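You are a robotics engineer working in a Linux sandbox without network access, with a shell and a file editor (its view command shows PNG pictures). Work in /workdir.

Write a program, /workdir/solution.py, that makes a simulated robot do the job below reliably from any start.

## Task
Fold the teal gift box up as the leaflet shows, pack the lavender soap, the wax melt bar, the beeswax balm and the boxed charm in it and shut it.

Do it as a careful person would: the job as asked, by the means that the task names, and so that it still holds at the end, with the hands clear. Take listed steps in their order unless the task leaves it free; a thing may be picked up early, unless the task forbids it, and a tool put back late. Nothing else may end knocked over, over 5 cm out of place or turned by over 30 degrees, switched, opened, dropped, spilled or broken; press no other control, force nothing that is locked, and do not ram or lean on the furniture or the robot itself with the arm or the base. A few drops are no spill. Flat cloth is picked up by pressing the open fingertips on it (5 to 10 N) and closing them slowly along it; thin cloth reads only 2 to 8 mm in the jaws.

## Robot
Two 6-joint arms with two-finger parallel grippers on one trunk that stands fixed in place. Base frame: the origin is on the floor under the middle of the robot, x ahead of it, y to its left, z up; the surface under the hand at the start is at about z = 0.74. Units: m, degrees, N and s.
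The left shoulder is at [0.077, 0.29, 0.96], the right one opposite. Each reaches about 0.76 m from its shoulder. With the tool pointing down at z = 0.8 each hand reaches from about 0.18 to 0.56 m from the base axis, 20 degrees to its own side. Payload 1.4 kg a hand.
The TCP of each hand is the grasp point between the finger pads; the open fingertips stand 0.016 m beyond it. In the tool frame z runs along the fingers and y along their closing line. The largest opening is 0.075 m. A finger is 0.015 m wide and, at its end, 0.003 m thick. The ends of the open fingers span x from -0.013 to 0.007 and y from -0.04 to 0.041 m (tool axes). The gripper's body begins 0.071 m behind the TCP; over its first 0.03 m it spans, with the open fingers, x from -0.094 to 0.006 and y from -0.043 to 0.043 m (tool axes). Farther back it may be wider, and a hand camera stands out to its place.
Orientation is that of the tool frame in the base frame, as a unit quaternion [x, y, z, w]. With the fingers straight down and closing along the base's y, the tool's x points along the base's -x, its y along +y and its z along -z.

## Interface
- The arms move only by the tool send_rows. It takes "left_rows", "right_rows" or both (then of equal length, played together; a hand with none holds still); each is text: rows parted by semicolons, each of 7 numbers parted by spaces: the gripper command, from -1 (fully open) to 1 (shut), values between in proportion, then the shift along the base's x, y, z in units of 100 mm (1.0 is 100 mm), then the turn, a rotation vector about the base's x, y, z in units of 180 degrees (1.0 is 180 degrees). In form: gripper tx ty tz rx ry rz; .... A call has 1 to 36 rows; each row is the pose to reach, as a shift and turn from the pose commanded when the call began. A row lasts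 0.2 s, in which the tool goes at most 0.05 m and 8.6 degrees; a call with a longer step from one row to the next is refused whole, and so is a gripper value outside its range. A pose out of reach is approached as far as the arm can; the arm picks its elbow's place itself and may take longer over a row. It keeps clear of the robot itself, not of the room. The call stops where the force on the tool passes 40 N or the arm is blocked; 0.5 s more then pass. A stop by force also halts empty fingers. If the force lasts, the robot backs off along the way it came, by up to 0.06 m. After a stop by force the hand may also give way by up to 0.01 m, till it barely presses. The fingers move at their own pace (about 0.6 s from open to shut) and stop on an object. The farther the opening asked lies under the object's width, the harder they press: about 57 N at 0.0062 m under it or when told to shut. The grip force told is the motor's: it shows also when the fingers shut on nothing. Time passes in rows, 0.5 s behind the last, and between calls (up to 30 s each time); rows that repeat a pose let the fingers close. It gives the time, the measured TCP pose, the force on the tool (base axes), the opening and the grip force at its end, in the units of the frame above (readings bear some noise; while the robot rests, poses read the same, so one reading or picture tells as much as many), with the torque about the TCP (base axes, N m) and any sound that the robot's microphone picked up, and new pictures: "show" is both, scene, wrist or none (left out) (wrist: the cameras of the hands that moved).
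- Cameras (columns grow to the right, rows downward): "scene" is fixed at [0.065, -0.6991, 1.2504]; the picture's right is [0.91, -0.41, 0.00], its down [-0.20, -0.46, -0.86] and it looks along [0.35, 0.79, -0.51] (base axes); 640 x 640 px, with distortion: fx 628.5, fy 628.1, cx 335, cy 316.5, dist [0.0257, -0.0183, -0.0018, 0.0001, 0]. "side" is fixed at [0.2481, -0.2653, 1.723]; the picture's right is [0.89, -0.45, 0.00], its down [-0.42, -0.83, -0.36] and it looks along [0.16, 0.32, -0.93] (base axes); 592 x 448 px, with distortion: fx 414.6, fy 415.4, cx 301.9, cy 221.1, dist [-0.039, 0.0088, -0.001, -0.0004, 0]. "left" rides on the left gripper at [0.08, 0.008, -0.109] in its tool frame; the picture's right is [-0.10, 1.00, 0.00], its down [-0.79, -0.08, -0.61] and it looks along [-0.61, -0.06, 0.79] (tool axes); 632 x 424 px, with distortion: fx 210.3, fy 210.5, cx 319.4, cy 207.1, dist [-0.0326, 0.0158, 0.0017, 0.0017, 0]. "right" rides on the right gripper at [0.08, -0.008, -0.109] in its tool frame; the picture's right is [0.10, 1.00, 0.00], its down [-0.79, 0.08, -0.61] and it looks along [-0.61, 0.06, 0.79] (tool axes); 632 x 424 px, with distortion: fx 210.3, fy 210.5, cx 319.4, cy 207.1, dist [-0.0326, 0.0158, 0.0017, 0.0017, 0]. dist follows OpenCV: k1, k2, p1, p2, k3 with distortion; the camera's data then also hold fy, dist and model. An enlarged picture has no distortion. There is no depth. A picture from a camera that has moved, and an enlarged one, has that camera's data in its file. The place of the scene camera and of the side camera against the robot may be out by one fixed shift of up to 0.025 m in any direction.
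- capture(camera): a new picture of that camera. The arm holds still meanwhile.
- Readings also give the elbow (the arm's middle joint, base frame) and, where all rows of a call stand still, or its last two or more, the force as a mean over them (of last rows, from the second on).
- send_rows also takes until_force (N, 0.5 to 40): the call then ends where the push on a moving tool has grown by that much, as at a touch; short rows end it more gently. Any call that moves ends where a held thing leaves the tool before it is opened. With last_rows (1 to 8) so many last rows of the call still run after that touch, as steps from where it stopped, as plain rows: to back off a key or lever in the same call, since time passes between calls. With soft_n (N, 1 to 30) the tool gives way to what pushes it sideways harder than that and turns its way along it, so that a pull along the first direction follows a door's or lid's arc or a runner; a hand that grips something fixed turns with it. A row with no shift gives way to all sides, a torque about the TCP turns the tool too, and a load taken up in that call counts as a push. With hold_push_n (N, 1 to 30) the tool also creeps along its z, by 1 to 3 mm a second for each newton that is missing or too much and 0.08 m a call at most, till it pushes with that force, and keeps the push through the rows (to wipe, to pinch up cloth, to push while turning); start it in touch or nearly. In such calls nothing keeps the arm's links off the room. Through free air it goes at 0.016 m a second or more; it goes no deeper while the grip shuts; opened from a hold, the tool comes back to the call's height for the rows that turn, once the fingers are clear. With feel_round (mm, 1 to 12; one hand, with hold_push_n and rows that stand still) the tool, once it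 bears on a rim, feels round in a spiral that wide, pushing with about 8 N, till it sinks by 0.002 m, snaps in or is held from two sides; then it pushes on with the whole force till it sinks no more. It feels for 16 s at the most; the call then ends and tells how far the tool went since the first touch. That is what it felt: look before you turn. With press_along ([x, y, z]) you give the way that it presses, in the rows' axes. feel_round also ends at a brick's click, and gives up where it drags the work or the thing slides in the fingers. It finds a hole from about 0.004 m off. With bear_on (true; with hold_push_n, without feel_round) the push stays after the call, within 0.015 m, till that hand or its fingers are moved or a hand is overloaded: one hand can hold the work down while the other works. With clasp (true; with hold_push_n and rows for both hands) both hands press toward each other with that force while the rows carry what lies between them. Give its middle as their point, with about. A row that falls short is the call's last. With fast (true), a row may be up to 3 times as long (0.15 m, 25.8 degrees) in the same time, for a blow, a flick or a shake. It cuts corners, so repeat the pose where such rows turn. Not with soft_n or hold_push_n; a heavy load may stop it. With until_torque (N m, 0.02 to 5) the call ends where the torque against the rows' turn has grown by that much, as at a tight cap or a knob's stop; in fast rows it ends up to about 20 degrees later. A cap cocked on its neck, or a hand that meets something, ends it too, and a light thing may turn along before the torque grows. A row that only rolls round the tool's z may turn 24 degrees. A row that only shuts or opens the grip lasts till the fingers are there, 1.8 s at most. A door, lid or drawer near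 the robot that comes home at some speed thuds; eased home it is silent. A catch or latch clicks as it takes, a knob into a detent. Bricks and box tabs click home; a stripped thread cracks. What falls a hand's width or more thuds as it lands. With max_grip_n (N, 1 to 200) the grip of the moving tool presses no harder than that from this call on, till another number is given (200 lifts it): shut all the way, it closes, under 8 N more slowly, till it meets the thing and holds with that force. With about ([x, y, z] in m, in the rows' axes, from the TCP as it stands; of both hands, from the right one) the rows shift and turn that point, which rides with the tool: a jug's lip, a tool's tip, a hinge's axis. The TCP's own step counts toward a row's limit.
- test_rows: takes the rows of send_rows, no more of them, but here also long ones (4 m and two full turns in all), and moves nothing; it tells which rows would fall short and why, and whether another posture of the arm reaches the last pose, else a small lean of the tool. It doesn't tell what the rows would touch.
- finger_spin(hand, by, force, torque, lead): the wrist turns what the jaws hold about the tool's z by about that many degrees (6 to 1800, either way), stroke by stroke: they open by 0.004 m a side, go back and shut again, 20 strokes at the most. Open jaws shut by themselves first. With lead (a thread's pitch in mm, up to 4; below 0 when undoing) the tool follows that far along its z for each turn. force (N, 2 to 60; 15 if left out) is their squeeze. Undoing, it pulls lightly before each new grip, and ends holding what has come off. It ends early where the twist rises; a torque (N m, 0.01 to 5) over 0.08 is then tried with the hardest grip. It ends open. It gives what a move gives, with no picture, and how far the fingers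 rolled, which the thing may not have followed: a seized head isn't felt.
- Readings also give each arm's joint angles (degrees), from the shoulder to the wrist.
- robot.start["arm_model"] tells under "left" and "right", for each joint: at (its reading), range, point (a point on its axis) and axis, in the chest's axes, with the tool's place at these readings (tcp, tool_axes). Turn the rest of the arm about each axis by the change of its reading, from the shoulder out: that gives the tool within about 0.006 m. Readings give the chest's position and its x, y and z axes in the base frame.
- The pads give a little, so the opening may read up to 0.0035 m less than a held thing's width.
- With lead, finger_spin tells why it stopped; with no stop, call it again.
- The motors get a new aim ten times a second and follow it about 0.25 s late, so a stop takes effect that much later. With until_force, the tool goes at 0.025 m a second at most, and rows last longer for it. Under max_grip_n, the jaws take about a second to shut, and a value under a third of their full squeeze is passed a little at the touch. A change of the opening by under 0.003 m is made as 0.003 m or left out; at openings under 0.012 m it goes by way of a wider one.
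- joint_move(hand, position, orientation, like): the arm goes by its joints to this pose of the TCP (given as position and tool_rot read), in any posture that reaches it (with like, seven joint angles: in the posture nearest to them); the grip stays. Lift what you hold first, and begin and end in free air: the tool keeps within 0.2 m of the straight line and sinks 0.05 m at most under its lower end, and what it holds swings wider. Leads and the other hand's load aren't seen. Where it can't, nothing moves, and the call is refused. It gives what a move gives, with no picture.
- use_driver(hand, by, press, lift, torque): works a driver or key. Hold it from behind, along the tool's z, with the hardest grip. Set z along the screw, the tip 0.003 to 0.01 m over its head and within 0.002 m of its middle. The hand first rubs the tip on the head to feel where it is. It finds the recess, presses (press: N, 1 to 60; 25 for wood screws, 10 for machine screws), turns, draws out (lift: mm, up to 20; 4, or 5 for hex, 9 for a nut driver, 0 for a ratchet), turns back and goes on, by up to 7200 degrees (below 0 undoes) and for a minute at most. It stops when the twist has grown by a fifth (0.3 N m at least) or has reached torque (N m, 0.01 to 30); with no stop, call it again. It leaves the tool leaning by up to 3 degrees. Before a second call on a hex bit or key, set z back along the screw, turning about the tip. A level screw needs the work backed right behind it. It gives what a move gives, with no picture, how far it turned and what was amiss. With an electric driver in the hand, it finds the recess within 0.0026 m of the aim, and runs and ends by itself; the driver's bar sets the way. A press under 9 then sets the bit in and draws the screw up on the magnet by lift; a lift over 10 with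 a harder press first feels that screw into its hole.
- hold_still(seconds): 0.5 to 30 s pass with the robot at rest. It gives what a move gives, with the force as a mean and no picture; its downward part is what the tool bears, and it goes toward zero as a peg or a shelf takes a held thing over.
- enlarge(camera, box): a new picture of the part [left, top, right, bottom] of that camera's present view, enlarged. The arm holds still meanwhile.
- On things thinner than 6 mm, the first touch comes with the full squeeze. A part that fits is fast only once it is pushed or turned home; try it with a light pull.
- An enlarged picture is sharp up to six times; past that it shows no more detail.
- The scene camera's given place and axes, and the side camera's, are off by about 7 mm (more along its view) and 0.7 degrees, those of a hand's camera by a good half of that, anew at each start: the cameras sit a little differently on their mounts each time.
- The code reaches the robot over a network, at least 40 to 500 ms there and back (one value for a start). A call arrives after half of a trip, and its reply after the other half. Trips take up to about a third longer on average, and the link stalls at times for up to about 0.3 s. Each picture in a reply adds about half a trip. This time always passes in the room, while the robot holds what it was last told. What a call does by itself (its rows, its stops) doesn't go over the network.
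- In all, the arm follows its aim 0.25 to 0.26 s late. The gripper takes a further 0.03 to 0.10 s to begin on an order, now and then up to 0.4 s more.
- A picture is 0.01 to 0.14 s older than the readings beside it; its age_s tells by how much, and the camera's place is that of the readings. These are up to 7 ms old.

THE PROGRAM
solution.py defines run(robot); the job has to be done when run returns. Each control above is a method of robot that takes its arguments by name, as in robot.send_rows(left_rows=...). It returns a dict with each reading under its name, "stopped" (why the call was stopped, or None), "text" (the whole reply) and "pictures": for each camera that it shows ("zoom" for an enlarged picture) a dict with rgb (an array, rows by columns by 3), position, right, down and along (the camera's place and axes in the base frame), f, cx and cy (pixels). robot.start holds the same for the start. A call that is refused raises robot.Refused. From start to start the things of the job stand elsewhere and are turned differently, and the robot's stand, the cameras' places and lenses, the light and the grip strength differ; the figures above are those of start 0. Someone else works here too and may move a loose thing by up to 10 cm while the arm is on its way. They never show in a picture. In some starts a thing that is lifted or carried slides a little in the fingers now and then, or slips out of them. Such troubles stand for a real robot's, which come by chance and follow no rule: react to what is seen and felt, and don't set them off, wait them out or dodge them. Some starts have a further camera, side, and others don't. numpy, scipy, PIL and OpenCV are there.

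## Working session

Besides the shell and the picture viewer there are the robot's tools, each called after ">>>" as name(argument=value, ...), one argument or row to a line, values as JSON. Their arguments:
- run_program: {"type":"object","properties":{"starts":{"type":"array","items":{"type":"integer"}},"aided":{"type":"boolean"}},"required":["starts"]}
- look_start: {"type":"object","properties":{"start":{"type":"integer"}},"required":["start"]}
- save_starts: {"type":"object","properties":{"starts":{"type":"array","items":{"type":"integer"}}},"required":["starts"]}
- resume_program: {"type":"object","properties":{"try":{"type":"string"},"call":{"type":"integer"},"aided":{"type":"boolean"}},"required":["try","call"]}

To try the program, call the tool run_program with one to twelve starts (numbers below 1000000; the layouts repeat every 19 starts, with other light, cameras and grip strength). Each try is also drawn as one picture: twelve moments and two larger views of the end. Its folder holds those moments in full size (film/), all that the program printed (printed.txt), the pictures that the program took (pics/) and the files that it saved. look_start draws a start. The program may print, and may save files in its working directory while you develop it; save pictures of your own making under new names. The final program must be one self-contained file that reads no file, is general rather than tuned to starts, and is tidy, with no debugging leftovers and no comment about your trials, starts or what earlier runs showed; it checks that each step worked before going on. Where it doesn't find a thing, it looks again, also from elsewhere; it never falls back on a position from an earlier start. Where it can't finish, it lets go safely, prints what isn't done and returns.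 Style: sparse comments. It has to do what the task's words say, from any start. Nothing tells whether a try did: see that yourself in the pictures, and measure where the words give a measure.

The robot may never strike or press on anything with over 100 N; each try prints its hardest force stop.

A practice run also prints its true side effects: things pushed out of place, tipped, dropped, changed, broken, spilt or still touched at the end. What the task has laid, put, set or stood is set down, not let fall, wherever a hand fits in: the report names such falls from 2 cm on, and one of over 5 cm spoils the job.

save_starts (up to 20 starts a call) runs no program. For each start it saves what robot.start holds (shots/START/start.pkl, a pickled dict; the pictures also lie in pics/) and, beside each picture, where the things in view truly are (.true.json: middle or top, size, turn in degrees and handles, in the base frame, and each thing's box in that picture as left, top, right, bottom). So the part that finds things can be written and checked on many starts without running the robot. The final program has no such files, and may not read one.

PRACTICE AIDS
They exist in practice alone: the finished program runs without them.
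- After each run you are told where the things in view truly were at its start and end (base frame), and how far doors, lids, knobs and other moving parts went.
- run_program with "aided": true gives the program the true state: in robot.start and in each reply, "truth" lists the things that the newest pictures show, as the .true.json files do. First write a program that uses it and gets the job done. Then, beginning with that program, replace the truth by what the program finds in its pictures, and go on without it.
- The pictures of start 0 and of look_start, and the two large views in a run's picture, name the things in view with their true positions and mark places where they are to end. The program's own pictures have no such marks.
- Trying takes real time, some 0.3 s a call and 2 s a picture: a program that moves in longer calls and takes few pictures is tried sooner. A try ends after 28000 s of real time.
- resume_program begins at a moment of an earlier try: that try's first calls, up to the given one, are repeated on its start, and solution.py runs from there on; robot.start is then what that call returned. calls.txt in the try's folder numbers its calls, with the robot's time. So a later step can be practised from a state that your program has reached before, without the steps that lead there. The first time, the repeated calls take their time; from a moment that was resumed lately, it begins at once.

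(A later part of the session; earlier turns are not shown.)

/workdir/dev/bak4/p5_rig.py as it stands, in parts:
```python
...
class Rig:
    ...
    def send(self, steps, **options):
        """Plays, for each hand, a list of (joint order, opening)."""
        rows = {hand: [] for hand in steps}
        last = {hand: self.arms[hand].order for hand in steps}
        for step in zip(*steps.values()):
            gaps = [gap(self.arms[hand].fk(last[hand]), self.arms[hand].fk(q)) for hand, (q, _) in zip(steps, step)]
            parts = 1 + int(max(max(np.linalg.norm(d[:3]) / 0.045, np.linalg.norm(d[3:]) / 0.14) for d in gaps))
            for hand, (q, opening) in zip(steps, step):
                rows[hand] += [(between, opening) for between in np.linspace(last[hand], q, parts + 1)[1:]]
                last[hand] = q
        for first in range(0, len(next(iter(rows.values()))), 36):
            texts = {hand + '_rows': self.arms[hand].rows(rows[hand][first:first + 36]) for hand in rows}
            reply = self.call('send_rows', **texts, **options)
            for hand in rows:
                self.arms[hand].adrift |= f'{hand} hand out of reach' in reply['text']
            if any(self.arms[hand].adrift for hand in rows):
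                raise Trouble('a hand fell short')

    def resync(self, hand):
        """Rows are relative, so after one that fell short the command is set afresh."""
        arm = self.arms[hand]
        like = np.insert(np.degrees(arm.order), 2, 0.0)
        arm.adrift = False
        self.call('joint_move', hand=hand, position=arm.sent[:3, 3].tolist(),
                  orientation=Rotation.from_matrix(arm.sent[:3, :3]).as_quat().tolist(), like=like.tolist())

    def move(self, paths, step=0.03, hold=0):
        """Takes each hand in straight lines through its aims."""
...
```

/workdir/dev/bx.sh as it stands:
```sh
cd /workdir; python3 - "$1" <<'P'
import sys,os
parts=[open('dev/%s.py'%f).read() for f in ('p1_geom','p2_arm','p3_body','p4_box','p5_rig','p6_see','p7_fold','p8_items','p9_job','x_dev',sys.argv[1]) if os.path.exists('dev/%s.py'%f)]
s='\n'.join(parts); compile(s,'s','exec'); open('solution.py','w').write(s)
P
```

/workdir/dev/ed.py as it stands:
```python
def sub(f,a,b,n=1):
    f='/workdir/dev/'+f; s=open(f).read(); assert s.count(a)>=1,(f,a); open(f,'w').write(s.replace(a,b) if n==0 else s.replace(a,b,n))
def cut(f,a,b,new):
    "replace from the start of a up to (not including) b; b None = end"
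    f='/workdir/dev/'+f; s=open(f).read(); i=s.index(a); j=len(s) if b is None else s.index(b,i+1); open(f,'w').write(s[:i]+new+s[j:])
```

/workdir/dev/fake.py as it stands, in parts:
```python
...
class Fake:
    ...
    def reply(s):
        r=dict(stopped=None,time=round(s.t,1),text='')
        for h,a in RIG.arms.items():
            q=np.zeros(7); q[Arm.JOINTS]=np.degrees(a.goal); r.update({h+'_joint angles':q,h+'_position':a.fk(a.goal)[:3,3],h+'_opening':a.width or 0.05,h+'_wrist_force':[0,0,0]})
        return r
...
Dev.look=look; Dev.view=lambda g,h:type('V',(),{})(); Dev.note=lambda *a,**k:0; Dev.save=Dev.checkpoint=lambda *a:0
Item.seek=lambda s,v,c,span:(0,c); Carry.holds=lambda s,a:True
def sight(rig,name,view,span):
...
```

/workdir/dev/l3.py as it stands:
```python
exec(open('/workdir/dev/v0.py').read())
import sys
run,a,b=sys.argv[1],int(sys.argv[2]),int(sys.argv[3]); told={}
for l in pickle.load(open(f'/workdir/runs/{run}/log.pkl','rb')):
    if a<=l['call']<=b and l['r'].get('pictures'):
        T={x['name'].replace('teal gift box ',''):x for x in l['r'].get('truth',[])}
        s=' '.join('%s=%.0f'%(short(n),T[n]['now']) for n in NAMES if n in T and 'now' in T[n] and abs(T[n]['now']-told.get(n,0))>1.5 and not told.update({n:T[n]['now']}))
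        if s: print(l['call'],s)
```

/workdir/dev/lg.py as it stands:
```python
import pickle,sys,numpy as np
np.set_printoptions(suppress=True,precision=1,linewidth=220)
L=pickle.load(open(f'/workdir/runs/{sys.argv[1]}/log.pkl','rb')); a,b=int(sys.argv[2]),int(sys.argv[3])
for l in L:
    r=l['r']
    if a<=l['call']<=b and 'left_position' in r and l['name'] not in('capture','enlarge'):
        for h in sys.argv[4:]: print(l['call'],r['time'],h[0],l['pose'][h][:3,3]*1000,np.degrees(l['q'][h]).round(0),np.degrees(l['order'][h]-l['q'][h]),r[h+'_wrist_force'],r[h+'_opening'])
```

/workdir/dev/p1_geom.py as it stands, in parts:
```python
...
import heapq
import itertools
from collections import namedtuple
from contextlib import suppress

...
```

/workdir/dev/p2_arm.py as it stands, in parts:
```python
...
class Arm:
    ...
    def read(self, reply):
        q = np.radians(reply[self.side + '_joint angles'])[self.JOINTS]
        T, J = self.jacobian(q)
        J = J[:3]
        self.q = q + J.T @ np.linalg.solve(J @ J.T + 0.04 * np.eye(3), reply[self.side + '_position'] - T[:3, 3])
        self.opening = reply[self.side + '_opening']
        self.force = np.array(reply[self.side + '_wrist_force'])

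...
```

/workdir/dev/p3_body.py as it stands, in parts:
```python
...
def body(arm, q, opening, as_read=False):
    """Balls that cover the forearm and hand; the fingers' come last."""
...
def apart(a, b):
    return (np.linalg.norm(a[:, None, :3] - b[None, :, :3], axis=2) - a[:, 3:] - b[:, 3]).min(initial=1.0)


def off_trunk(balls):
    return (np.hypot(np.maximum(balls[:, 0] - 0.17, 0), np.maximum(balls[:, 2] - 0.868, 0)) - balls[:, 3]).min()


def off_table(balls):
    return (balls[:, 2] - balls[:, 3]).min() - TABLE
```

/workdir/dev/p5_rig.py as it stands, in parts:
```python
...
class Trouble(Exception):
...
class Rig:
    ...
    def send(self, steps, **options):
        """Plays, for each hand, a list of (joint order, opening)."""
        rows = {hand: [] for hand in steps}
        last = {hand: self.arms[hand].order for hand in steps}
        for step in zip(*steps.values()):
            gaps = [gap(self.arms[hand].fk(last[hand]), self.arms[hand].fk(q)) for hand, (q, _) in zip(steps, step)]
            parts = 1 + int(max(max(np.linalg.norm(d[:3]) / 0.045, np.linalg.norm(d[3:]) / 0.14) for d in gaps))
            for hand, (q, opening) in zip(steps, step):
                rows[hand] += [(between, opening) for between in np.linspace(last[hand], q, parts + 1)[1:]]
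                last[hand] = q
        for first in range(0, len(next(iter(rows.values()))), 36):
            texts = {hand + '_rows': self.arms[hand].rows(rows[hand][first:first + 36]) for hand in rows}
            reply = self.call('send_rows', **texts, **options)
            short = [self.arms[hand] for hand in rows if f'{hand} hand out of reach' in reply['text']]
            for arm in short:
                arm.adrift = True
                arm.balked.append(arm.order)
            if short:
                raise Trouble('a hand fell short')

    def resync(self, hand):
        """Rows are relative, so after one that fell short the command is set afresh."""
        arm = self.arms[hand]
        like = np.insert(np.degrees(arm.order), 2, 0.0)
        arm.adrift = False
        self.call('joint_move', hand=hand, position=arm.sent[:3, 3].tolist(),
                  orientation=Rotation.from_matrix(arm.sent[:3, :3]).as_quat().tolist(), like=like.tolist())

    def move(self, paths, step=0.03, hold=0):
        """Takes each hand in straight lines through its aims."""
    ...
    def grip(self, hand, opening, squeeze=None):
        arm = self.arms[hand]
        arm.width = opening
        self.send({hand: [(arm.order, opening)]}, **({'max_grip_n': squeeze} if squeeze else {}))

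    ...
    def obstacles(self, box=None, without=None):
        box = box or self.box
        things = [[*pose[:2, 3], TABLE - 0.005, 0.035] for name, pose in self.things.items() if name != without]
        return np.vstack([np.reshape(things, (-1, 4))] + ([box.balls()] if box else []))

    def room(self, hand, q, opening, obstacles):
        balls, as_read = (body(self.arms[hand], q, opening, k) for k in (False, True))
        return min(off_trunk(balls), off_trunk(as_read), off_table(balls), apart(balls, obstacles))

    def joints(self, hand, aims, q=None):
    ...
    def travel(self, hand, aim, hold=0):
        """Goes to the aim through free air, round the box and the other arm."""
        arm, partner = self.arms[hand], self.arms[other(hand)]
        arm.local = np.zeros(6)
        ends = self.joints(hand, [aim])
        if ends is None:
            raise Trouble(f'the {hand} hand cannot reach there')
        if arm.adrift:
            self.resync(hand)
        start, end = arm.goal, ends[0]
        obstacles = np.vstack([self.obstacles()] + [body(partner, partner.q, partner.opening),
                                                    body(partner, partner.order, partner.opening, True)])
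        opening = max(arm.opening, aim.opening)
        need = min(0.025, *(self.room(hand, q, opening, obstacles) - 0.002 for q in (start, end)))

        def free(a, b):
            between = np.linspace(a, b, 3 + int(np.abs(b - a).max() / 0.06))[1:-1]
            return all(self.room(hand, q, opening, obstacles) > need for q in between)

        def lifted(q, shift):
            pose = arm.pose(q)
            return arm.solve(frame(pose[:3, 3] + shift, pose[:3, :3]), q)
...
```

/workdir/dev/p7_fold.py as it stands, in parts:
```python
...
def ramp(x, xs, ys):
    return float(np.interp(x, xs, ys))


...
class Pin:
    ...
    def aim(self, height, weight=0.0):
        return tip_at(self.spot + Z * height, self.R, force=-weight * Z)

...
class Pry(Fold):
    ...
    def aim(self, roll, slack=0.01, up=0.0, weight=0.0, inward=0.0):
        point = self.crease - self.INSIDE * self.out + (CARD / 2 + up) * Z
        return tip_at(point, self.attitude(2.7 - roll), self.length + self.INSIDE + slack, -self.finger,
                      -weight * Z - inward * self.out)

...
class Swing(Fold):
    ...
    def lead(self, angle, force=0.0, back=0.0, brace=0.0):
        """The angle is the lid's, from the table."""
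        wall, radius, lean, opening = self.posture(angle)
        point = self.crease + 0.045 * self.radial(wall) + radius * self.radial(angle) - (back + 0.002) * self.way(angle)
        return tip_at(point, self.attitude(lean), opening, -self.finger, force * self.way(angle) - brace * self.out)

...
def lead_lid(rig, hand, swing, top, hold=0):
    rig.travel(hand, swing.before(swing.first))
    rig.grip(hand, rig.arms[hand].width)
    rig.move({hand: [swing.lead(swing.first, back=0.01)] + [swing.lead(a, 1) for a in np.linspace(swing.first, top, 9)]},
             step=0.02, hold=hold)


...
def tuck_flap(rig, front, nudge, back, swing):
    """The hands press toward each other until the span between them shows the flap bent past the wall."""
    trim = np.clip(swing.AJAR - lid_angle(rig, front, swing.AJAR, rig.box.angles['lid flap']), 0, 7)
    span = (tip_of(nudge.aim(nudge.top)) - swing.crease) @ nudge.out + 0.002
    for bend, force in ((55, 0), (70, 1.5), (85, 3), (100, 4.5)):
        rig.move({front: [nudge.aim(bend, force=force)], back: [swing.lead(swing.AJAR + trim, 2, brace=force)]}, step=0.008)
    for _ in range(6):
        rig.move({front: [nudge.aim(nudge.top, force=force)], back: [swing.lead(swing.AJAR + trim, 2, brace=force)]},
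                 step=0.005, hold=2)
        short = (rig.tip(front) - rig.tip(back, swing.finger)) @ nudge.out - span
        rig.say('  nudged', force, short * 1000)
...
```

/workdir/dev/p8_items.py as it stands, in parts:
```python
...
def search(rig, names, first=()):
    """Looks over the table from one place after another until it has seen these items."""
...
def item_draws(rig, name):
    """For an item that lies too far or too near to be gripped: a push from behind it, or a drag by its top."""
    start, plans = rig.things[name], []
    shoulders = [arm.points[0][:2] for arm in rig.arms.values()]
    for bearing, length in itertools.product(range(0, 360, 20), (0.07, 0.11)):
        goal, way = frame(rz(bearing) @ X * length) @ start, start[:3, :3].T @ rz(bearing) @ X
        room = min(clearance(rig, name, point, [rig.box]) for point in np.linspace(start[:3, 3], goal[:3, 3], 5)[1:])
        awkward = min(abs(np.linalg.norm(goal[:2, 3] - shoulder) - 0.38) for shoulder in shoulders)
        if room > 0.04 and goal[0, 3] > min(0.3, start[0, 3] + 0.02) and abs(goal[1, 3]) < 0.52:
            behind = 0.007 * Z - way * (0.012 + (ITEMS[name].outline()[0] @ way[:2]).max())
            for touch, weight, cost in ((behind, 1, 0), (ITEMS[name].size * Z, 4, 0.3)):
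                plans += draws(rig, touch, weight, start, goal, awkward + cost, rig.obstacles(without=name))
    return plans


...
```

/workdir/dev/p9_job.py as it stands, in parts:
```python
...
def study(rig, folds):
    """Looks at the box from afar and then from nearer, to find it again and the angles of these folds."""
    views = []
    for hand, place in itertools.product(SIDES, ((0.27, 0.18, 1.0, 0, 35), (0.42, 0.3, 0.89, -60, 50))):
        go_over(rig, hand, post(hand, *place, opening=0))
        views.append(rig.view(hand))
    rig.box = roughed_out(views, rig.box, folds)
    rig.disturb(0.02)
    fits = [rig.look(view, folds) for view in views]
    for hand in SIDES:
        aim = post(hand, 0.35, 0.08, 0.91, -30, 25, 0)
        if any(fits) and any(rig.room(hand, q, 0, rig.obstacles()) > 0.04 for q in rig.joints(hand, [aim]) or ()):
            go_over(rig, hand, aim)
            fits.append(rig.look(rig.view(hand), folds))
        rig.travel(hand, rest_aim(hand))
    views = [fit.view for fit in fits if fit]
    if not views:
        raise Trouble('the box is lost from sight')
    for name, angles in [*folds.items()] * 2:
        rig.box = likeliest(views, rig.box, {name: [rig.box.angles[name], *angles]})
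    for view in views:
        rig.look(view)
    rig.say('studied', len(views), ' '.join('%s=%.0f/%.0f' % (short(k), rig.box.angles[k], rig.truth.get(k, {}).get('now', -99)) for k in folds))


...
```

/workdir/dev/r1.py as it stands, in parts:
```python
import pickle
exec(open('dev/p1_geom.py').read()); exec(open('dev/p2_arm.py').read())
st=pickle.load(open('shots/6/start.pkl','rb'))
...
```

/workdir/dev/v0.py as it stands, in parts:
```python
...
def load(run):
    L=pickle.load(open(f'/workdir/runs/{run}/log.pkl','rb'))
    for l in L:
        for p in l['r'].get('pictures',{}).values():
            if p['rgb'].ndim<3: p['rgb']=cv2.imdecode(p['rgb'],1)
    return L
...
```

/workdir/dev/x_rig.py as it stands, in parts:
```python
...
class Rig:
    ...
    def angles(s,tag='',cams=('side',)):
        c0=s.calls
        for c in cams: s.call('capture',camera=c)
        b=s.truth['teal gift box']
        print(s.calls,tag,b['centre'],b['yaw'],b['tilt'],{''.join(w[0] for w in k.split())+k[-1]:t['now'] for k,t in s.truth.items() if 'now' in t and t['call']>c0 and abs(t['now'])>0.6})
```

```bash
cd /workdir; grep -v " look \|sight" runs/081_start43/out.txt | cut -c1-170 | sed -n 1,62p; grep -v " look \|sight" runs/081_start43/out.txt | tail -9 | cut -c1-200
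```

```text
25 surveyed left 4 [ 1.24  1.24 -3.14] [-14.45  11.05   1.74]
34 surveyed right 4 [-0.79  3.2   3.37] [4.26 1.39 2.29]
checkpoint survey call 34 t 61.4
38 shift lavender soap right Carry 0.58 [ 0.53 -0.42  0.74]
47   gripped 0.0436
50   held 0.84 -2
57 shift boxed charm right Carry 0.86 [ 0.38 -0.47  0.74]
64   gripped 0.0356
67   held 0.72 5
74 shift beeswax balm right Carry 0.23 [ 0.48 -0.52  0.74]
81   gripped 0.0464
84   held 0.74 0
checkpoint clear_table call 91 t 173.8
91 slide left 1.0 [0.06 0.   0.  ] [-0.05 -0.14  0.    0.    0.    0.  ]
99   missed by [-19.63 -53.53   0.     0.     0.     0.6 ]
99 slide right 1.0 [0.06 0.   0.  ] [-0.02 -0.05  0.    0.    0.    0.  ]
108   missed by [ -8.47 -19.99   0.     0.     0.     0.46]
108 slide right 1.0 [0.23 0.   0.  ] [ 0.03 -0.    0.    0.    0.    0.7 ]
116   missed by [-31.58  -5.27   0.     0.     0.    21.25]
116 slide right 1.0 [0.06 0.   0.  ] [-0.11 -0.02  0.    0.    0.    0.  ]
124   missed by [-46.   -13.21   0.     0.     0.     1.08]
124 slide right 1.0 [0.06 0.   0.  ] [-0.05 -0.01  0.    0.    0.    0.  ]
132   missed by [-17.51  -5.77   0.     0.     0.     0.88]
132 slide right 0.88 [0.23 0.   0.  ] [0.03 0.01 0.   0.   0.   0.7 ]
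140   missed by [-16.73 -15.08   0.     0.     0.    22.78]
140 slide right 1.0 [0.06 0.   0.  ] [-0.07 -0.03  0.    0.    0.    0.  ]
148   missed by [-24.27 -12.02   0.     0.     0.     1.36]
148 slide right 0.54 [0.23 0.   0.  ] [0.03 0.02 0.   0.   0.   0.7 ]
156   missed by [-22.64 -27.33   0.     0.     0.    19.73]
156 slide left 0.96 [0.06 0.   0.  ] [-0.08 -0.06  0.    0.    0.    0.  ]
165   missed by [-26.09 -13.03   0.     0.     0.     0.77]
165 slide left 0.81 [-0.11  0.    0.  ] [-0.07 -0.09  0.    0.    0.    0.7 ]
173   missed by [-8.97 -6.23  0.    0.    0.   23.74]
Mishap: the blank does not slide into place
174 mishap [0.341, -0.072, 0.742] -133.0 0 
197 studied 6 lse=0/0 rse=1/0 lfer=-0/0 rfer=0/0 lber=-0/0 rber=0/0
197 slide right 1.0 [0.06 0.   0.  ] [0.03 0.07 0.   0.   0.   0.  ]
205   missed by [13.01 23.44  0.    0.    0.   -1.65]
205 slide right 0.77 [0.23 0.   0.  ] [0.01 0.02 0.   0.   0.   0.46]
213   missed by [-12.55 -17.55   0.     0.     0.    14.97]
pry right side right 1.0 (0, -1, 8) pin 0.7 22 [-45.  55.] [-0.02 -0.5  -0.87]
226   rolled 0.0536 [ -7.1 -11.2  28.8]
227   rolled 0.0464 [ -5.8 -11.7  27.2]
right side right 1.0 (0, -1, 8) pin 0.98 22 [ 0. 25.] [-0.04 -0.17 -0.98]
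! 242 stopped in row 3 (right hand): the arm was blocked (hand on something outside); the comman 
Mishap: stopped in row 3 (right hand): the arm was blocked (hand on something outside); the commanded pose is now the measured one
243 mishap [0.392, 0.004, 0.742] -120.0 0 rse=22
267 studied 6 lse=1/1 rse=11/12 lfer=-1/0 rfer=0/0 lber=-0/0 rber=0/0
pry right side right 0.69 (0, 1, -5) pin 0.59 22 [-45.  55.] [-0.08 -0.53 -0.84]
281   rolled 0.0425 [ -5.  -12.1  29. ]
282   rolled 0.0414 [ -5.6 -11.7  28.8]
right side right 0.93 (0, 1, -5) pin 0.79 22 [ 0. 45.] [-0.14 -0.3  -0.94]
309 haul right right side 0.71
315   grip 0.0025
pry left side left 1.0 (0, 1, 8) pin 0.66 22 [-45. -55.] [ 0.33  0.38 -0.87]
333   rolled 0.05 [-3.3 14.5 29.9]
334   rolled 0.0443 [-3.8 15.9 29.4]
left side left 0.9 (0, 1, 15) pin 0.86 22 [  0. -45.] [ 0.05  0.17 -0.98]
checkpoint fold_sides call 360 t 781.2
left back ear left 0.89 (-75, array([-0.,  0.,  0.])) pin 0.82 14 [-25. -35.] [ 0.2   0.27 -0.94]
left front ear left 0.76 (-120, array([-0.,  0.,  0.])) pin 0.98 14 [ 25. -35.] [-0.05  0.17 -0.98]
right back ear right 0.89 (-60, array([-0., -0.,  0.])) pin 0.81 14 [150.  40.] [ 0.27 -0.33 -0.9 ]
728   lowered 3.5 162.9
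730   lowered 5 162.8
732   lowered 6.5 162.9
734   lowered 8 162.9
736   lowered 10 167.2
737 tucked [0.386, 0.019, 0.741] -178.0 0 fwl=89 wtp=81 iwl=97 bwl=90 ld=78 lfp=121 lfer=89 lber=93 rfer=89 rber=90
759 studied 6 bwl=87/87 ld=89/91 lfp=99/88
checkpoint shut_lid call 759 t 1637.2
761 end [0.386, 0.021, 0.741] -178.0 0 fwl=89 wtp=81 iwl=97 bwl=87 ld=91 lfp=88 lse=90 lber=90 llwg=101 rse=90 rfer=89 rber=89 rlwg=101
```

```bash
cd /workdir/runs; for d in 076_start* 081_start*; do echo "$d: $(grep -E 'nudged|lowered' $d/out.txt | awk '{printf "%s%s:%.1f ", substr($2,1,1), $3, $4}' | cut -c1-170)"; done
```

```text
076_start23: n4.5:-3.1 l3:165.1 l3.5:168.0 
076_start25: n4.5:-2.2 l3:166.2 l3.5:168.9 
076_start26: n4.5:-3.0 l3:165.0 l3.5:168.3 
076_start27: n4.5:-1.8 l3:166.7 
076_start28: n4.5:-3.8 l3:164.7 l3.5:167.5 
076_start30: 
076_start32: n4.5:-2.5 l3:165.2 l3.5:167.9 
076_start33: n4.5:-2.5 l3:166.3 l3.5:169.0 
076_start34: n4.5:-3.7 l3:165.0 l3.5:167.9 
076_start36: n4.5:-2.3 l3:164.7 l3.5:167.8 
081_start30: n4.5:-37.7 n4.5:-30.9 n4.5:-41.9 n4.5:-42.6 n4.5:-37.9 n4.5:-38.1 n4.5:-43.5 
081_start38: n4.5:-3.0 l3:165.6 l3.5:167.9 
081_start39: n4.5:-1.7 l3:166.2 l3.5:169.3 
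081_start40: n4.5:-4.4 l3:165.1 l3.5:168.1 
081_start41: n4.5:-3.6 l3:166.5 
081_start43: n4.5:2.8 n5.498655645623998:2.6 n6.43811468934944:2.0 n7.238546572232029:1.7 n7.974034850465172:1.4 n8.618486866204258:0.6 l3:163.0 l3.5:162.9 l5:162.8 l6.5:162.9 l8:162.
081_start49: n4.5:-3.6 l3:163.8 l3.5:166.9 
081_start50: n4.5:-2.7 l3:165.0 l3.5:168.0 
081_start54: n4.5:-1.1 l3:165.2 l3.5:168.5 
081_start56: n4.5:-0.9 l3:167.2 
```

```bash
cd /workdir; grep -E "^7[0-3][0-9] " runs/081_start43/out.txt | cut -c1-130 | tail -32; python3 dev/l3.py 081_start43 700 740; python3 dev/lg.py 081_start43 712 737 left | cut -c1-130; echo; grep -E "shut |nudged|lowered" runs/081_start54/out.txt
```

```text
702  look l 260/277 [ 1  8 -1] 
706 shut left 1.0 ('front wall', 108, 0, 1, 8) ('back wall', 180, 0, -1, 8)
714  look l 194/197 [2 9 0] ld=76/74 lfp=58/59
719   nudged 4.5 2.7946225824959923
720   nudged 5.498655645623998 2.5578361749017677
721   nudged 6.43811468934944 2.0017275315303564
722   nudged 7.238546572232029 1.7419531129325705
723   nudged 7.974034850465172 1.3778080629563427
724   nudged 8.618486866204258 0.6480218299554086
726  look l 171/183 [-1  6 -1] ld=77/76 lfp=106/88
726   lowered 3 163.0
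728  look l 170/180 [-2  6 -1] ld=77/76 lfp=106/88
728   lowered 3.5 162.9
730  look l 172/182 [-2  6 -1] ld=77/76 lfp=106/88
730   lowered 5 162.8
732  look l 173/183 [-2  6 -1] ld=77/76 lfp=106/88
732   lowered 6.5 162.9
734  look l 170/179 [-3  6 -1] ld=77/76 lfp=106/93
734   lowered 8 162.9
736  look l 166/175 [-1  6 -1] ld=80/78 lfp=106/120
736   lowered 10 167.2
737 tucked [0.386, 0.019, 0.741] -178.0 0 fwl=89 wtp=81 iwl=97 bwl=90 ld=78 lfp=121 lfer=89 lber=93 rfer=89 rber=90
702 fwl=89 wtp=80 iwl=99 lfp=59 lse=90 lfer=90 lber=94 rse=90 rfer=90 rber=89
714 bwl=91 ld=74 llwg=102 rlwg=101
726 ld=76 lfp=88
728 bwl=89
734 lfp=93
736 bwl=90 ld=78 lfp=120
712 1548.6 l [390.6 149.8 840.7] [ 11.  27. 111.  29.  63.  18.] [ 0.3 -1.  -0.7  2.   1.6  0.6] [-0.5, 0.1, -1.3] 0.0
713 1550.7 l [386.4 151.9 839.5] [ 12.  26. 111.  31.  64.  19.] [ 0.2 -0.9 -0.5  0.5  0.7  0.3] [1.1, 0.6, -1.2] 0.0
715 1553.1 l [384.  118.5 837.5] [ 17.  28. 110.  29.  65.  24.] [ 0.3  1.3 -0.9 -1.   0.8  0.8] [-2.8, 0.9, 0.2] 0.0
716 1554.1 l [384.9 113.5 830.2] [ 17.  29. 110.  27.  65.  25.] [ 0.5  1.1  0.3 -1.2  0.5  0.7] [-0.6, 1.2, 1.3] 0.0
717 1555.1 l [386.  106.8 827.9] [ 18.  30. 110.  26.  65.  25.] [ 0.8  1.5 -0.  -1.5 -0.4  1. ] [-0.5, 1.8, 1.6] 0.0
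718 1556.1 l [386.2 101.5 824.8] [ 19.  30. 110.  25.  66.  26.] [ 1.4  1.4 -1.2 -2.2 -1.7  1.6] [-1.6, 5.0, 2.1] 0.0
719 1557.6 l [386.2 100.8 824.8] [ 19.  30. 110.  25.  66.  27.] [ 1.8  1.5 -1.5 -2.8 -2.   1.8] [-3.7, 7.7, 3.4] 0.0
720 1559.1 l [386.1 100.4 825. ] [ 19.  30. 110.  25.  66.  27.] [ 1.9  1.5 -1.6 -3.2 -2.9  1.8] [-2.9, 9.0, 3.7] 0.0
721 1560.5 l [386.3 100.2 825. ] [ 19.  30. 110.  25.  66.  27.] [ 2.2  1.4 -1.6 -3.6 -3.5  2. ] [-3.4, 9.8, 4.1] 0.0
722 1561.9 l [386.3 100.1 825.1] [ 19.  30. 109.  25.  66.  27.] [ 2.3  1.4 -1.6 -4.1 -4.1  2.2] [-4.6, 10.5, 2.8] 0.0
723 1563.3 l [386.2  99.9 825.2] [ 19.  30. 109.  25.  66.  27.] [ 2.5  1.3 -1.7 -4.4 -4.5  2.3] [-4.4, 12.6, 3.3] 0.0
724 1564.7 l [386.   99.5 825.3] [ 19.  30. 109.  25.  66.  27.] [ 2.6  1.3 -1.7 -4.7 -5.   2.5] [-4.7, 11.3, 3.5] 0.0
725 1566.5 l [385.7  99.3 825.1] [ 19.  30. 110.  25.  66.  27.] [ 2.1  2.5  0.3 -6.9 -5.8  1.7] [-1.3, 11.3, 8.3] 0.0
727 1568.7 l [386.7 100.5 821.9] [ 19.  31. 110.  24.  65.  27.] [ 2.3  2.8  0.3 -7.3 -6.7  1.7] [-0.9, 12.8, 11.1] 0.0
729 1570.8 l [386.6 100.3 821.8] [ 19.  31. 110.  24.  65.  27.] [ 2.3  2.7  0.3 -7.2 -6.4  1.8] [-2.9, 12.8, 9.7] 0.0
731 1572.8 l [386.6 100.4 821.8] [ 19.  31. 110.  24.  65.  27.] [ 2.3  2.7  0.2 -7.1 -6.3  1.8] [-2.1, 13.4, 9.5] 0.0
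733 1574.9 l [387.   99.8 819. ] [ 19.  31. 110.  23.  65.  27.] [ 2.3  2.1  0.2 -6.6 -6.2  1.8] [-0.8, 12.3, 8.3] 0.0
735 1577.0 l [387.7  94.5 809. ] [ 19.  33. 110.  21.  65.  27.] [ 1.6  0.5 -0.1 -4.  -6.   1.8] [0.4, 6.5, -0.9] 0.0

569 shut left 1.0 ('front wall', 108, 0, 1, 8) ('back wall', 180, 0, -1, 8)
582   nudged 4.5 -1.1493341895519038
584   lowered 3 165.2
586   lowered 3.5 168.5
```

```bash
cd /workdir; cat > /tmp/a.py <<'P'
import pickle,glob,re,sys
for d in sorted(glob.glob('runs/07[5-9]_start*')+glob.glob('runs/081_start*')):
    try: lines=open(d+'/out.txt').read().split('\n')
    except: continue
    k=[i for i,l in enumerate(lines) if 'nudged' in l]
    if not k: continue
    look=lines[k[0]-1]; c=int(look.split()[0])
    L=pickle.load(open(d+'/log.pkl','rb'))
    l=next(l for l in L if l['call']==c); T={x['name'].replace('teal gift box ',''):x for x in l['r'].get('truth',[])}
    print(d[5:],look[4:70],'| true',[round(T[n]['now']) for n in ('back wall','lid') if n in T], lines[k[0]].split()[-1][:5])
P
python3 /tmp/a.py
```

```text
075_start31  look l 194/212 [-1  4 -1] ld=72/75 lfp=44/26 | true [85, 75] 1.674
076_start23  look l 185/193 [-2  3  0] ld=71/71 lfp=56/58 | true [91, 71] -3.11
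076_start25  look l 196/201 [2 3 0] ld=73/72 lfp=58/57 | true [91, 72] -2.21
076_start26  look l 186/194 [-1 -4 -1] ld=73/72 lfp=54/58 | true [91, 72] -3.04
076_start27  look l 183/187 [-1  1  0] ld=74/72 lfp=56/59 | true [91, 72] -1.83
076_start28  look l 192/199 [-1  3  0] ld=73/72 lfp=55/59 | true [91, 72] -3.79
076_start32  look l 187/196 [ 0 -1  0] ld=72/71 lfp=54/59 lber=89/95 | true [91, 71] -2.50
076_start33  look l 190/195 [ 2 -3 -1] ld=73/72 lfp=55/59 | true [91, 72] -2.52
076_start34  look l 192/206 [-1  3  0] ld=71/70 lfp=54/59 | true [91, 70] -3.68
076_start36  look l 184/198 [-1 -1  0] ld=71/70 lfp=54/58 | true [91, 70] -2.26
081_start30  look l FAILED | true [91, 43] -37.6
081_start38  look l 194/203 [2 1 0] wtp=80/88 iwl=99/91 ld=72/71 lfp=53/57 lbe | true [91, 71] -3.00
081_start39  look l 159/168 [ 1  2 -1] ld=72/71 lfp=58/58 lber=89/97 rber=89/9 | true [91, 71] -1.72
081_start40  look l 195/208 [ 1 -7  0] ld=72/70 lfp=55/57 | true [91, 70] -4.36
081_start41  look l 192/199 [-1  5  0] ld=73/72 lfp=60/59 rber=89/96 | true [91, 72] -3.63
081_start43  look l 194/197 [2 9 0] ld=76/74 lfp=58/59 | true [91, 74] 2.794
081_start49  look l 186/202 [1 1 0] ld=73/71 lfp=56/58 | true [91, 71] -3.59
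081_start50  look l 198/206 [0 3 0] ld=73/71 lfp=57/59 | true [91, 71] -2.66
081_start54  look l 192/197 [-1  4  0] ld=73/71 lfp=57/59 lber=89/99 | true [91, 71] -1.14
081_start56  look l 188/196 [ 0 -3  0] ld=74/72 lfp=54/58 lber=89/95 rber=89/9 | true [91, 72] -0.90
```

```bash
cd /workdir; cat > /tmp/e.py <<'P'
exec(open('/workdir/dev/ed.py').read())
sub('p1_geom.py','import itertools\n','import itertools\nimport re\n')
cut('p5_rig.py',"            short = [self.arms[hand] for hand in rows","    def resync",'''            for hand in rows:
                self.check_reach(hand, reply['text'])

    def check_reach(self, hand, text):
        """Falling short by no more than friction does anyway is let pass."""
        arm, remark = self.arms[hand], re.search(f'{hand} hand out of reach.*', text)
        if remark:
            arm.adrift = True
            misses = np.array(re.findall(r'short by ([\\d.]+) m and ([\\d.]+) deg', remark[0]), float)
            if not len(misses) or (misses > [0.004, 3.5]).any():
                arm.balked.append(arm.order)
                raise Trouble(f'the {hand} hand fell short')

''')
sub('p5_rig.py','''        balls, as_read = (body(self.arms[hand], q, opening, k) for k in (False, True))
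        return min(off_trunk(balls), off_trunk(as_read), off_table(balls), apart(balls, obstacles))
''','''        """How far the arm is from the trunk, and how far from everything else."""
        balls, as_read = (body(self.arms[hand], q, opening, k) for k in (False, True))
        return np.array([min(off_trunk(balls), off_trunk(as_read)), min(off_table(balls), apart(balls, obstacles))])
''')
sub('p5_rig.py','''        start, end = arm.goal, ends[0]
''','''        if arm.width > aim.opening + 0.02:
            self.grip(hand, aim.opening)
        start, end = arm.goal, ends[0]
''')
sub('p5_rig.py',"need = min(0.025, *(self.room(hand, q, opening, obstacles) - 0.002 for q in (start, end)))","need = np.min([self.room(hand, q, opening, obstacles) - 0.002 for q in (start, end)], 0, initial=0.025)")
sub('p5_rig.py',"return all(self.room(hand, q, opening, obstacles) > need for q in between)","return all((self.room(hand, q, opening, obstacles) > need).all() for q in between)")
sub('p9_job.py',"rig.room(hand, q, 0, rig.obstacles()) > 0.04","rig.room(hand, q, 0, rig.obstacles()).min() > 0.04")
sub('p7_fold.py',"    rig.grip(hand, rig.arms[hand].width)\n    rig.move({hand: [swing.lead(swing.first","    rig.move({hand: [swing.lead(swing.first")
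sub('p7_fold.py',"rig.box.angles['lid flap']), 0, 7)","rig.box.angles['lid flap']), -5, 7)")
sub('p8_items.py',"for shoulder in shoulders)\n","for shoulder in shoulders) \\\n            + ramp(goal[0, 3], [0.24, 0.3], [0.5, 0])\n")
P
python3 /tmp/e.py; grep -n "def lead_lid" -A5 dev/p7_fold.py; python3 - <<'P'
import pickle
L=pickle.load(open('/workdir/runs/081_start30/log.pkl','rb'))
for l in L:
    if l['call'] in (86,805): print([x for x in l['r']['text'].split('\n') if 'reach' in x])
P
```

```text
554:def lead_lid(rig, hand, swing, top, hold=0):
555-    rig.travel(hand, swing.before(swing.first))
556-    rig.move({hand: [swing.lead(swing.first, back=0.01)] + [swing.lead(a, 1) for a in np.linspace(swing.first, top, 9)]},
557-             step=0.02, hold=hold)
558-
559-
["right hand out of reach, approached as far as the arm can: row 16 (row 16: the arm would meet the robot's body; short by 0.003 m and 1.0 degrees)"]
["right hand out of reach, approached as far as the arm can: row 8 (row 8: the arm would meet the robot's body; short by 0.01 m and 3.0 degrees)"]
```

```bash
cd /workdir; sh dev/bx.sh e16; timeout 500 python3 dev/fake.py 8 11 2>&1 | tail -8 | cut -c1-150
```

```text
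    ~~~~~~~~~^^^^^^^^^^^
  File "/workdir/solution.py", line 1748, in trim
    scores = self.item.likeness(view, hues(view), arm.pose() @ invert(self.hold) @ slides, 0.002)
                                      ~~~~^^^^^^
  File "/workdir/solution.py", line 1553, in hues
    rgb = cv2.GaussianBlur(view.rgb, (0, 0), 0.6)
                           ^^^^^^^^
AttributeError: 'V' object has no attribute 'rgb'
```

```bash
cd /workdir; sed -i 's/^Item.seek=/Carry.trim=lambda *a:0; Item.seek=/' dev/fake.py; timeout 550 python3 dev/fake.py 9 11 2>&1 | tail -8 | cut -c1-150
```

```text
pry lid flap right 1.0 (0, -1, 8) pin 0.91 22 [30.  0.] [-0.05 -0.22 -0.97]
lid flap right 1.0 (0, -1, 8) pin 0.82 18 [195.   0.] [ 0.13 -0.31 -0.94]
back right 1.0 (0, -1, 8) pin 0.93 14 [-0.  0.] [-0.08 -0.16 -0.98]
340 shift lavender soap left Carry 1.0 [ 0.34 -0.    0.74]
350 shift wax melt bar left Carry 1.0 [0.41 0.06 0.74]
360 shift boxed charm right Carry 0.92 [0.34 0.06 0.74]
371 shift beeswax balm right Carry 1.0 [ 0.42 -0.    0.74]
time 808.7999999999996 382 42
```

>>> run_program(
  starts=[30,57,58,59,60,61,62,63,64,65],
  aided=true,
)

```text
start 30: the program ran to its end; ended at 1335 s after 613 calls; force stops 0; side effects: none; picture: runs/082_start30/film.png
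truly, at the start (base frame, m): teal gift box middle [0.321, -0.014, 0.741], turned -98.0 degrees; lavender soap middle [0.537, 0.291, 0.749], turned 97.0 degrees; teal gift box inside top [0.323, -0.014, 0.743], turned -98.0 degrees; wax melt bar middle [0.45, 0.259, 0.748], turned 10.0 degrees; beeswax balm middle [0.235, -0.243, 0.749], turned 24.0 degrees; boxed charm middle [0.4, -0.397, 0.748], turned -47.0 degrees; teal gift box right side middle [0.305, -0.127, 0.741], turned to 0.0 degrees (shut 90.0, open 0.0); teal gift box right back ear middle [0.403, -0.141, 0.741], turned to 0.0 degrees (shut 90.0, open 0.0); teal gift box right front ear middle [0.204, -0.113, 0.741], turned to -0.0 degrees (shut 90.0, open 0.0); teal gift box left front ear middle [0.236, 0.113, 0.741], turned to -0.0 degrees (shut 90.0, open 0.0); teal gift box back wall middle [0.419, -0.028, 0.741], turned to -0.0 degrees (shut 90.0, open 0.0); teal gift box left side middle [0.337, 0.099, 0.741], turned to 0.0 degrees (shut 90.0, open 0.0); teal gift box front wall middle [0.223, 0.0, 0.741], turned to -0.0 degrees (shut 90.0, open 0.0); teal gift box wall top middle [0.197, 0.004, 0.741], turned to -0.0 degrees (shut 90.0, open 0.0); teal gift box inner wall middle [0.172, 0.007, 0.741], turned to -0.0 degrees (shut 90.0, open 0.0); teal gift box right lid wing middle [0.5, -0.145, 0.741], turned to 0.0 degrees (shut 90.0, open 0.0)
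truly, at the end (base frame, m): teal gift box middle [0.385, 0.019, 0.741], turned -180.0 degrees; teal gift box inside top [0.385, 0.017, 0.743], turned -180.0 degrees; teal gift box wall top middle [0.385, 0.092, 0.787], turned to 79.6 degrees (shut 90.0, open 0.0); teal gift box right front ear middle [0.322, 0.092, 0.764], turned to 89.6 degrees (shut 90.0, open 0.0); teal gift box front wall middle [0.385, 0.095, 0.764], turned to 89.5 degrees (shut 90.0, open 0.0); teal gift box inner wall middle [0.385, 0.088, 0.766], turned to 99.3 degrees (shut 90.0, open 0.0); teal gift box lid flap middle [0.385, 0.084, 0.769], turned to 87.0 degrees (shut 90.0, open 0.0); teal gift box right back ear middle [0.319, -0.055, 0.764], turned to 89.4 degrees (shut 90.0, open 0.0); teal gift box back wall middle [0.385, -0.059, 0.764], turned to 87.2 degrees (shut 90.0, open 0.0); teal gift box lid middle [0.385, 0.011, 0.787], turned to 92.5 degrees (shut 90.0, open 0.0); teal gift box right lid wing middle [0.301, 0.014, 0.77], turned to 100.1 degrees (shut 90.0, open 0.0); teal gift box right side middle [0.293, 0.018, 0.764], turned to 90.1 degrees (shut 90.0, open 0.0); teal gift box left lid wing middle [0.469, 0.015, 0.77], turned to 101.0 degrees (shut 90.0, open 0.0); teal gift box left side middle [0.476, 0.019, 0.764], turned to 90.1 degrees (shut 90.0, open 0.0)
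truly, parts that move: teal gift box right side turns from 90 (shut) to 0 (open) degrees: 0 at the start, 0 to 159.4 on the way, 90.1 at the end; teal gift box right back ear turns from 90 (shut) to 0 (open) degrees: 0 at the start, -74.4 to 159.3 on the way, 89.4 at the end; teal gift box right front ear turns from 90 (shut) to 0 (open) degrees: -0 at the start, -74.5 to 139.9 on the way, 89.6 at the end; teal gift box left front ear turns from 90 (shut) to 0 (open) degrees: -0 at the start, -75.2 to 138.2 on the way, 89.6 at the end; teal gift box back wall turns from 90 (shut) to 0 (open) degrees: -0 at the start, -1.3 to 90.6 on the way, 87.2 at the end; teal gift box left side turns from 90 (shut) to 0 (open) degrees: 0 at the start, 0 to 159.7 on the way, 90.1 at the end; teal gift box front wall turns from 90 (shut) to 0 (open) degrees: -0 at the start, -0 to 90.6 on the way, 89.5 at the end; teal gift box wall top turns from 90 (shut) to 0 (open) degrees: -0 at the start, -0 to 97.4 on the way, 79.6 at the end

start 57: the program ran to its end; ended at 1352 s after 667 calls; force stops 1, the hardest at 40 N; side effects: none; picture: runs/082_start57/film.png
truly, at the start (base frame, m): teal gift box middle [0.317, 0.004, 0.741], turned -65.0 degrees; lavender soap middle [0.261, 0.251, 0.749], turned -127.0 degrees; teal gift box inside top [0.319, 0.005, 0.743], turned -65.0 degrees; wax melt bar middle [0.441, 0.378, 0.748], turned -127.0 degrees; beeswax balm middle [0.372, -0.203, 0.749], turned 160.0 degrees; boxed charm middle [0.341, -0.312, 0.748], turned 166.0 degrees; teal gift box left side middle [0.268, 0.108, 0.741], turned to 0.0 degrees (shut 90.0, open 0.0); teal gift box right side middle [0.366, -0.099, 0.741], turned to 0.0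 degrees (shut 90.0, open 0.0); teal gift box left back ear middle [0.358, 0.15, 0.741], turned to 0.0 degrees (shut 90.0, open 0.0); teal gift box right front ear middle [0.274, -0.142, 0.741], turned to -0.0 degrees (shut 90.0, open 0.0); teal gift box front wall middle [0.228, -0.038, 0.741], turned to -0.0 degrees (shut 90.0, open 0.0); teal gift box wall top middle [0.204, -0.049, 0.741], turned to -0.0 degrees (shut 90.0, open 0.0); teal gift box back wall middle [0.407, 0.047, 0.741], turned to -0.0 degrees (shut 90.0, open 0.0); teal gift box inner wall middle [0.181, -0.06, 0.741], turned to -0.0 degrees (shut 90.0, open 0.0); teal gift box right back ear middle [0.455, -0.056, 0.741], turned to 0.0 degrees (shut 90.0, open 0.0); teal gift box left front ear middle [0.176, 0.064, 0.741], turned to -0.0 degrees (shut 90.0, open 0.0)
truly, at the end (base frame, m): teal gift box middle [0.381, 0.022, 0.741], turned -177.0 degrees; teal gift box inside top [0.381, 0.02, 0.743], turned -177.0 degrees; beeswax balm middle [0.423, -0.002, 0.752], turned 162.0 degrees; teal gift box wall top middle [0.377, 0.096, 0.787], turned to 78.4 degrees (shut 90.0, open 0.0); teal gift box front wall middle [0.377, 0.099, 0.764], turned to 89.5 degrees (shut 90.0, open 0.0); teal gift box inner wall middle [0.378, 0.092, 0.766], turned to 100.5 degrees (shut 90.0, open 0.0); teal gift box lid flap middle [0.378, 0.087, 0.768], turned to 86.8 degrees (shut 90.0, open 0.0); teal gift box right back ear middle [0.318, -0.054, 0.764], turned to 89.4 degrees (shut 90.0, open 0.0); teal gift box back wall middle [0.384, -0.056, 0.764], turned to 87.2 degrees (shut 90.0, open 0.0); teal gift box lid middle [0.381, 0.015, 0.786], turned to 92.8 degrees (shut 90.0, open 0.0); teal gift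 box right side middle [0.29, 0.018, 0.764], turned to 90.6 degrees (shut 90.0, open 0.0); teal gift box right lid wing middle [0.297, 0.014, 0.77], turned to 98.8 degrees (shut 90.0, open 0.0); teal gift box left side middle [0.472, 0.026, 0.764], turned to 90.0 degrees (shut 90.0, open 0.0)
truly, parts that move: teal gift box left side turns from 90 (shut) to 0 (open) degrees: 0 at the start, 0 to 160.2 on the way, 90 at the end; teal gift box right side turns from 90 (shut) to 0 (open) degrees: 0 at the start, 0 to 159.8 on the way, 90.6 at the end; teal gift box left back ear turns from 90 (shut) to 0 (open) degrees: 0 at the start, -76.9 to 150.3 on the way, 89.4 at the end; teal gift box right front ear turns from 90 (shut) to 0 (open) degrees: -0 at the start, -75.6 to 138.6 on the way, 89.6 at the end; teal gift box front wall turns from 90 (shut) to 0 (open) degrees: -0 at the start, -0.1 to 90.6 on the way, 89.5 at the end; teal gift box wall top turns from 90 (shut) to 0 (open) degrees: -0 at the start, -0 to 97.3 on the way, 78.4 at the end; teal gift box back wall turns from 90 (shut) to 0 (open) degrees: -0 at the start, -0.8 to 90.6 on the way, 87.2 at the end; teal gift box inner wall turns from 90 (shut) to 0 (open) degrees: -0 at the start, -0 to 110.3 on the way, 100.5 at the end

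start 58: the program ran to its end; ended at 1308 s after 569 calls; force stops 0; side effects: none; picture: runs/082_start58/film.png
truly, at the start (base frame, m): teal gift box middle [0.321, 0.095, 0.741], turned -108.0 degrees; lavender soap middle [0.514, 0.29, 0.749], turned 64.0 degrees; teal gift box inside top [0.323, 0.095, 0.743], turned -108.0 degrees; wax melt bar middle [0.379, 0.326, 0.748], turned -154.0 degrees; beeswax balm middle [0.261, -0.265, 0.749], turned -57.0 degrees; boxed charm middle [0.303, -0.178, 0.748], turned -28.0 degrees; teal gift box left side middle [0.357, 0.204, 0.741], turned to 0.0 degrees (shut 90.0, open 0.0); teal gift box left front ear middle [0.261, 0.235, 0.741], turned to -0.0 degrees (shut 90.0, open 0.0); teal gift box left back ear middle [0.451, 0.172, 0.741], turned to 0.0 degrees (shut 90.0, open 0.0); teal gift box front wall middle [0.227, 0.126, 0.741], turned to -0.0 degrees (shut 90.0, open 0.0); teal gift box wall top middle [0.203, 0.135, 0.741], turned to -0.0 degrees (shut 90.0, open 0.0); teal gift box right side middle [0.286, -0.013, 0.741], turned to 0.0 degrees (shut 90.0, open 0.0); teal gift box inner wall middle [0.179, 0.143, 0.741], turned to 0.0 degrees (shut 90.0, open 0.0); teal gift box back wall middle [0.416, 0.064, 0.741], turned to -0.0 degrees (shut 90.0, open 0.0); teal gift box right front ear middle [0.189, 0.019, 0.741], turned to -0.0 degrees (shut 90.0, open 0.0); teal gift box right back ear middle [0.379, -0.044, 0.741], turned to 0.0 degrees (shut 90.0, open 0.0)
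truly, at the end (base frame, m): teal gift box middle [0.379, 0.02, 0.741], turned 180.0 degrees; teal gift box inside top [0.379, 0.018, 0.743], turned 180.0 degrees; teal gift box wall top middle [0.379, 0.094, 0.787], turned to 80.0 degrees (shut 90.0, open 0.0); teal gift box right front ear middle [0.316, 0.094, 0.764], turned to 89.6 degrees (shut 90.0, open 0.0); teal gift box front wall middle [0.379, 0.097, 0.764], turned to 89.4 degrees (shut 90.0, open 0.0); teal gift box inner wall middle [0.379, 0.09, 0.766], turned to 99.0 degrees (shut 90.0, open 0.0); teal gift box lid flap middle [0.379, 0.085, 0.769], turned to 86.9 degrees (shut 90.0, open 0.0); teal gift box back wall middle [0.378, -0.058, 0.764], turned to 87.2 degrees (shut 90.0, open 0.0); teal gift box right back ear middle [0.312, -0.053, 0.764], turned to 89.4 degrees (shut 90.0, open 0.0); teal gift box lid middle [0.379, 0.013, 0.787], turned to 92.6 degrees (shut 90.0, open 0.0); teal gift box right side middle [0.287, 0.021, 0.764], turned to 90.1 degrees (shut 90.0, open 0.0); teal gift box right lid wing middle [0.295, 0.017, 0.77], turned to 100.4 degrees (shut 90.0, open 0.0); teal gift box left side middle [0.47, 0.019, 0.764], turned to 90.1 degrees (shut 90.0, open 0.0)
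truly, parts that move: teal gift box left side turns from 90 (shut) to 0 (open) degrees: 0 at the start, 0 to 160.1 on the way, 90.1 at the end; teal gift box left front ear turns from 90 (shut) to 0 (open) degrees: -0 at the start, -76.7 to 139.6 on the way, 89.6 at the end; teal gift box left back ear turns from 90 (shut) to 0 (open) degrees: 0 at the start, -76.6 to 152.3 on the way, 89.4 at the end; teal gift box front wall turns from 90 (shut) to 0 (open) degrees: -0 at the start, -0 to 90.6 on the way, 89.4 at the end; teal gift box wall top turns from 90 (shut) to 0 (open) degrees: -0 at the start, -0 to 97.6 on the way, 80 at the end; teal gift box right side turns from 90 (shut) to 0 (open) degrees: 0 at the start, 0 to 159.5 on the way, 90.1 at the end; teal gift box inner wall turns from 90 (shut) to 0 (open) degrees: 0 at the start, 0 to 100.4 on the way, 99 at the end; teal gift box back wall turns from 90 (shut) to 0 (open) degrees: -0 at the start, -1 to 90.6 on the way, 87.2 at the end

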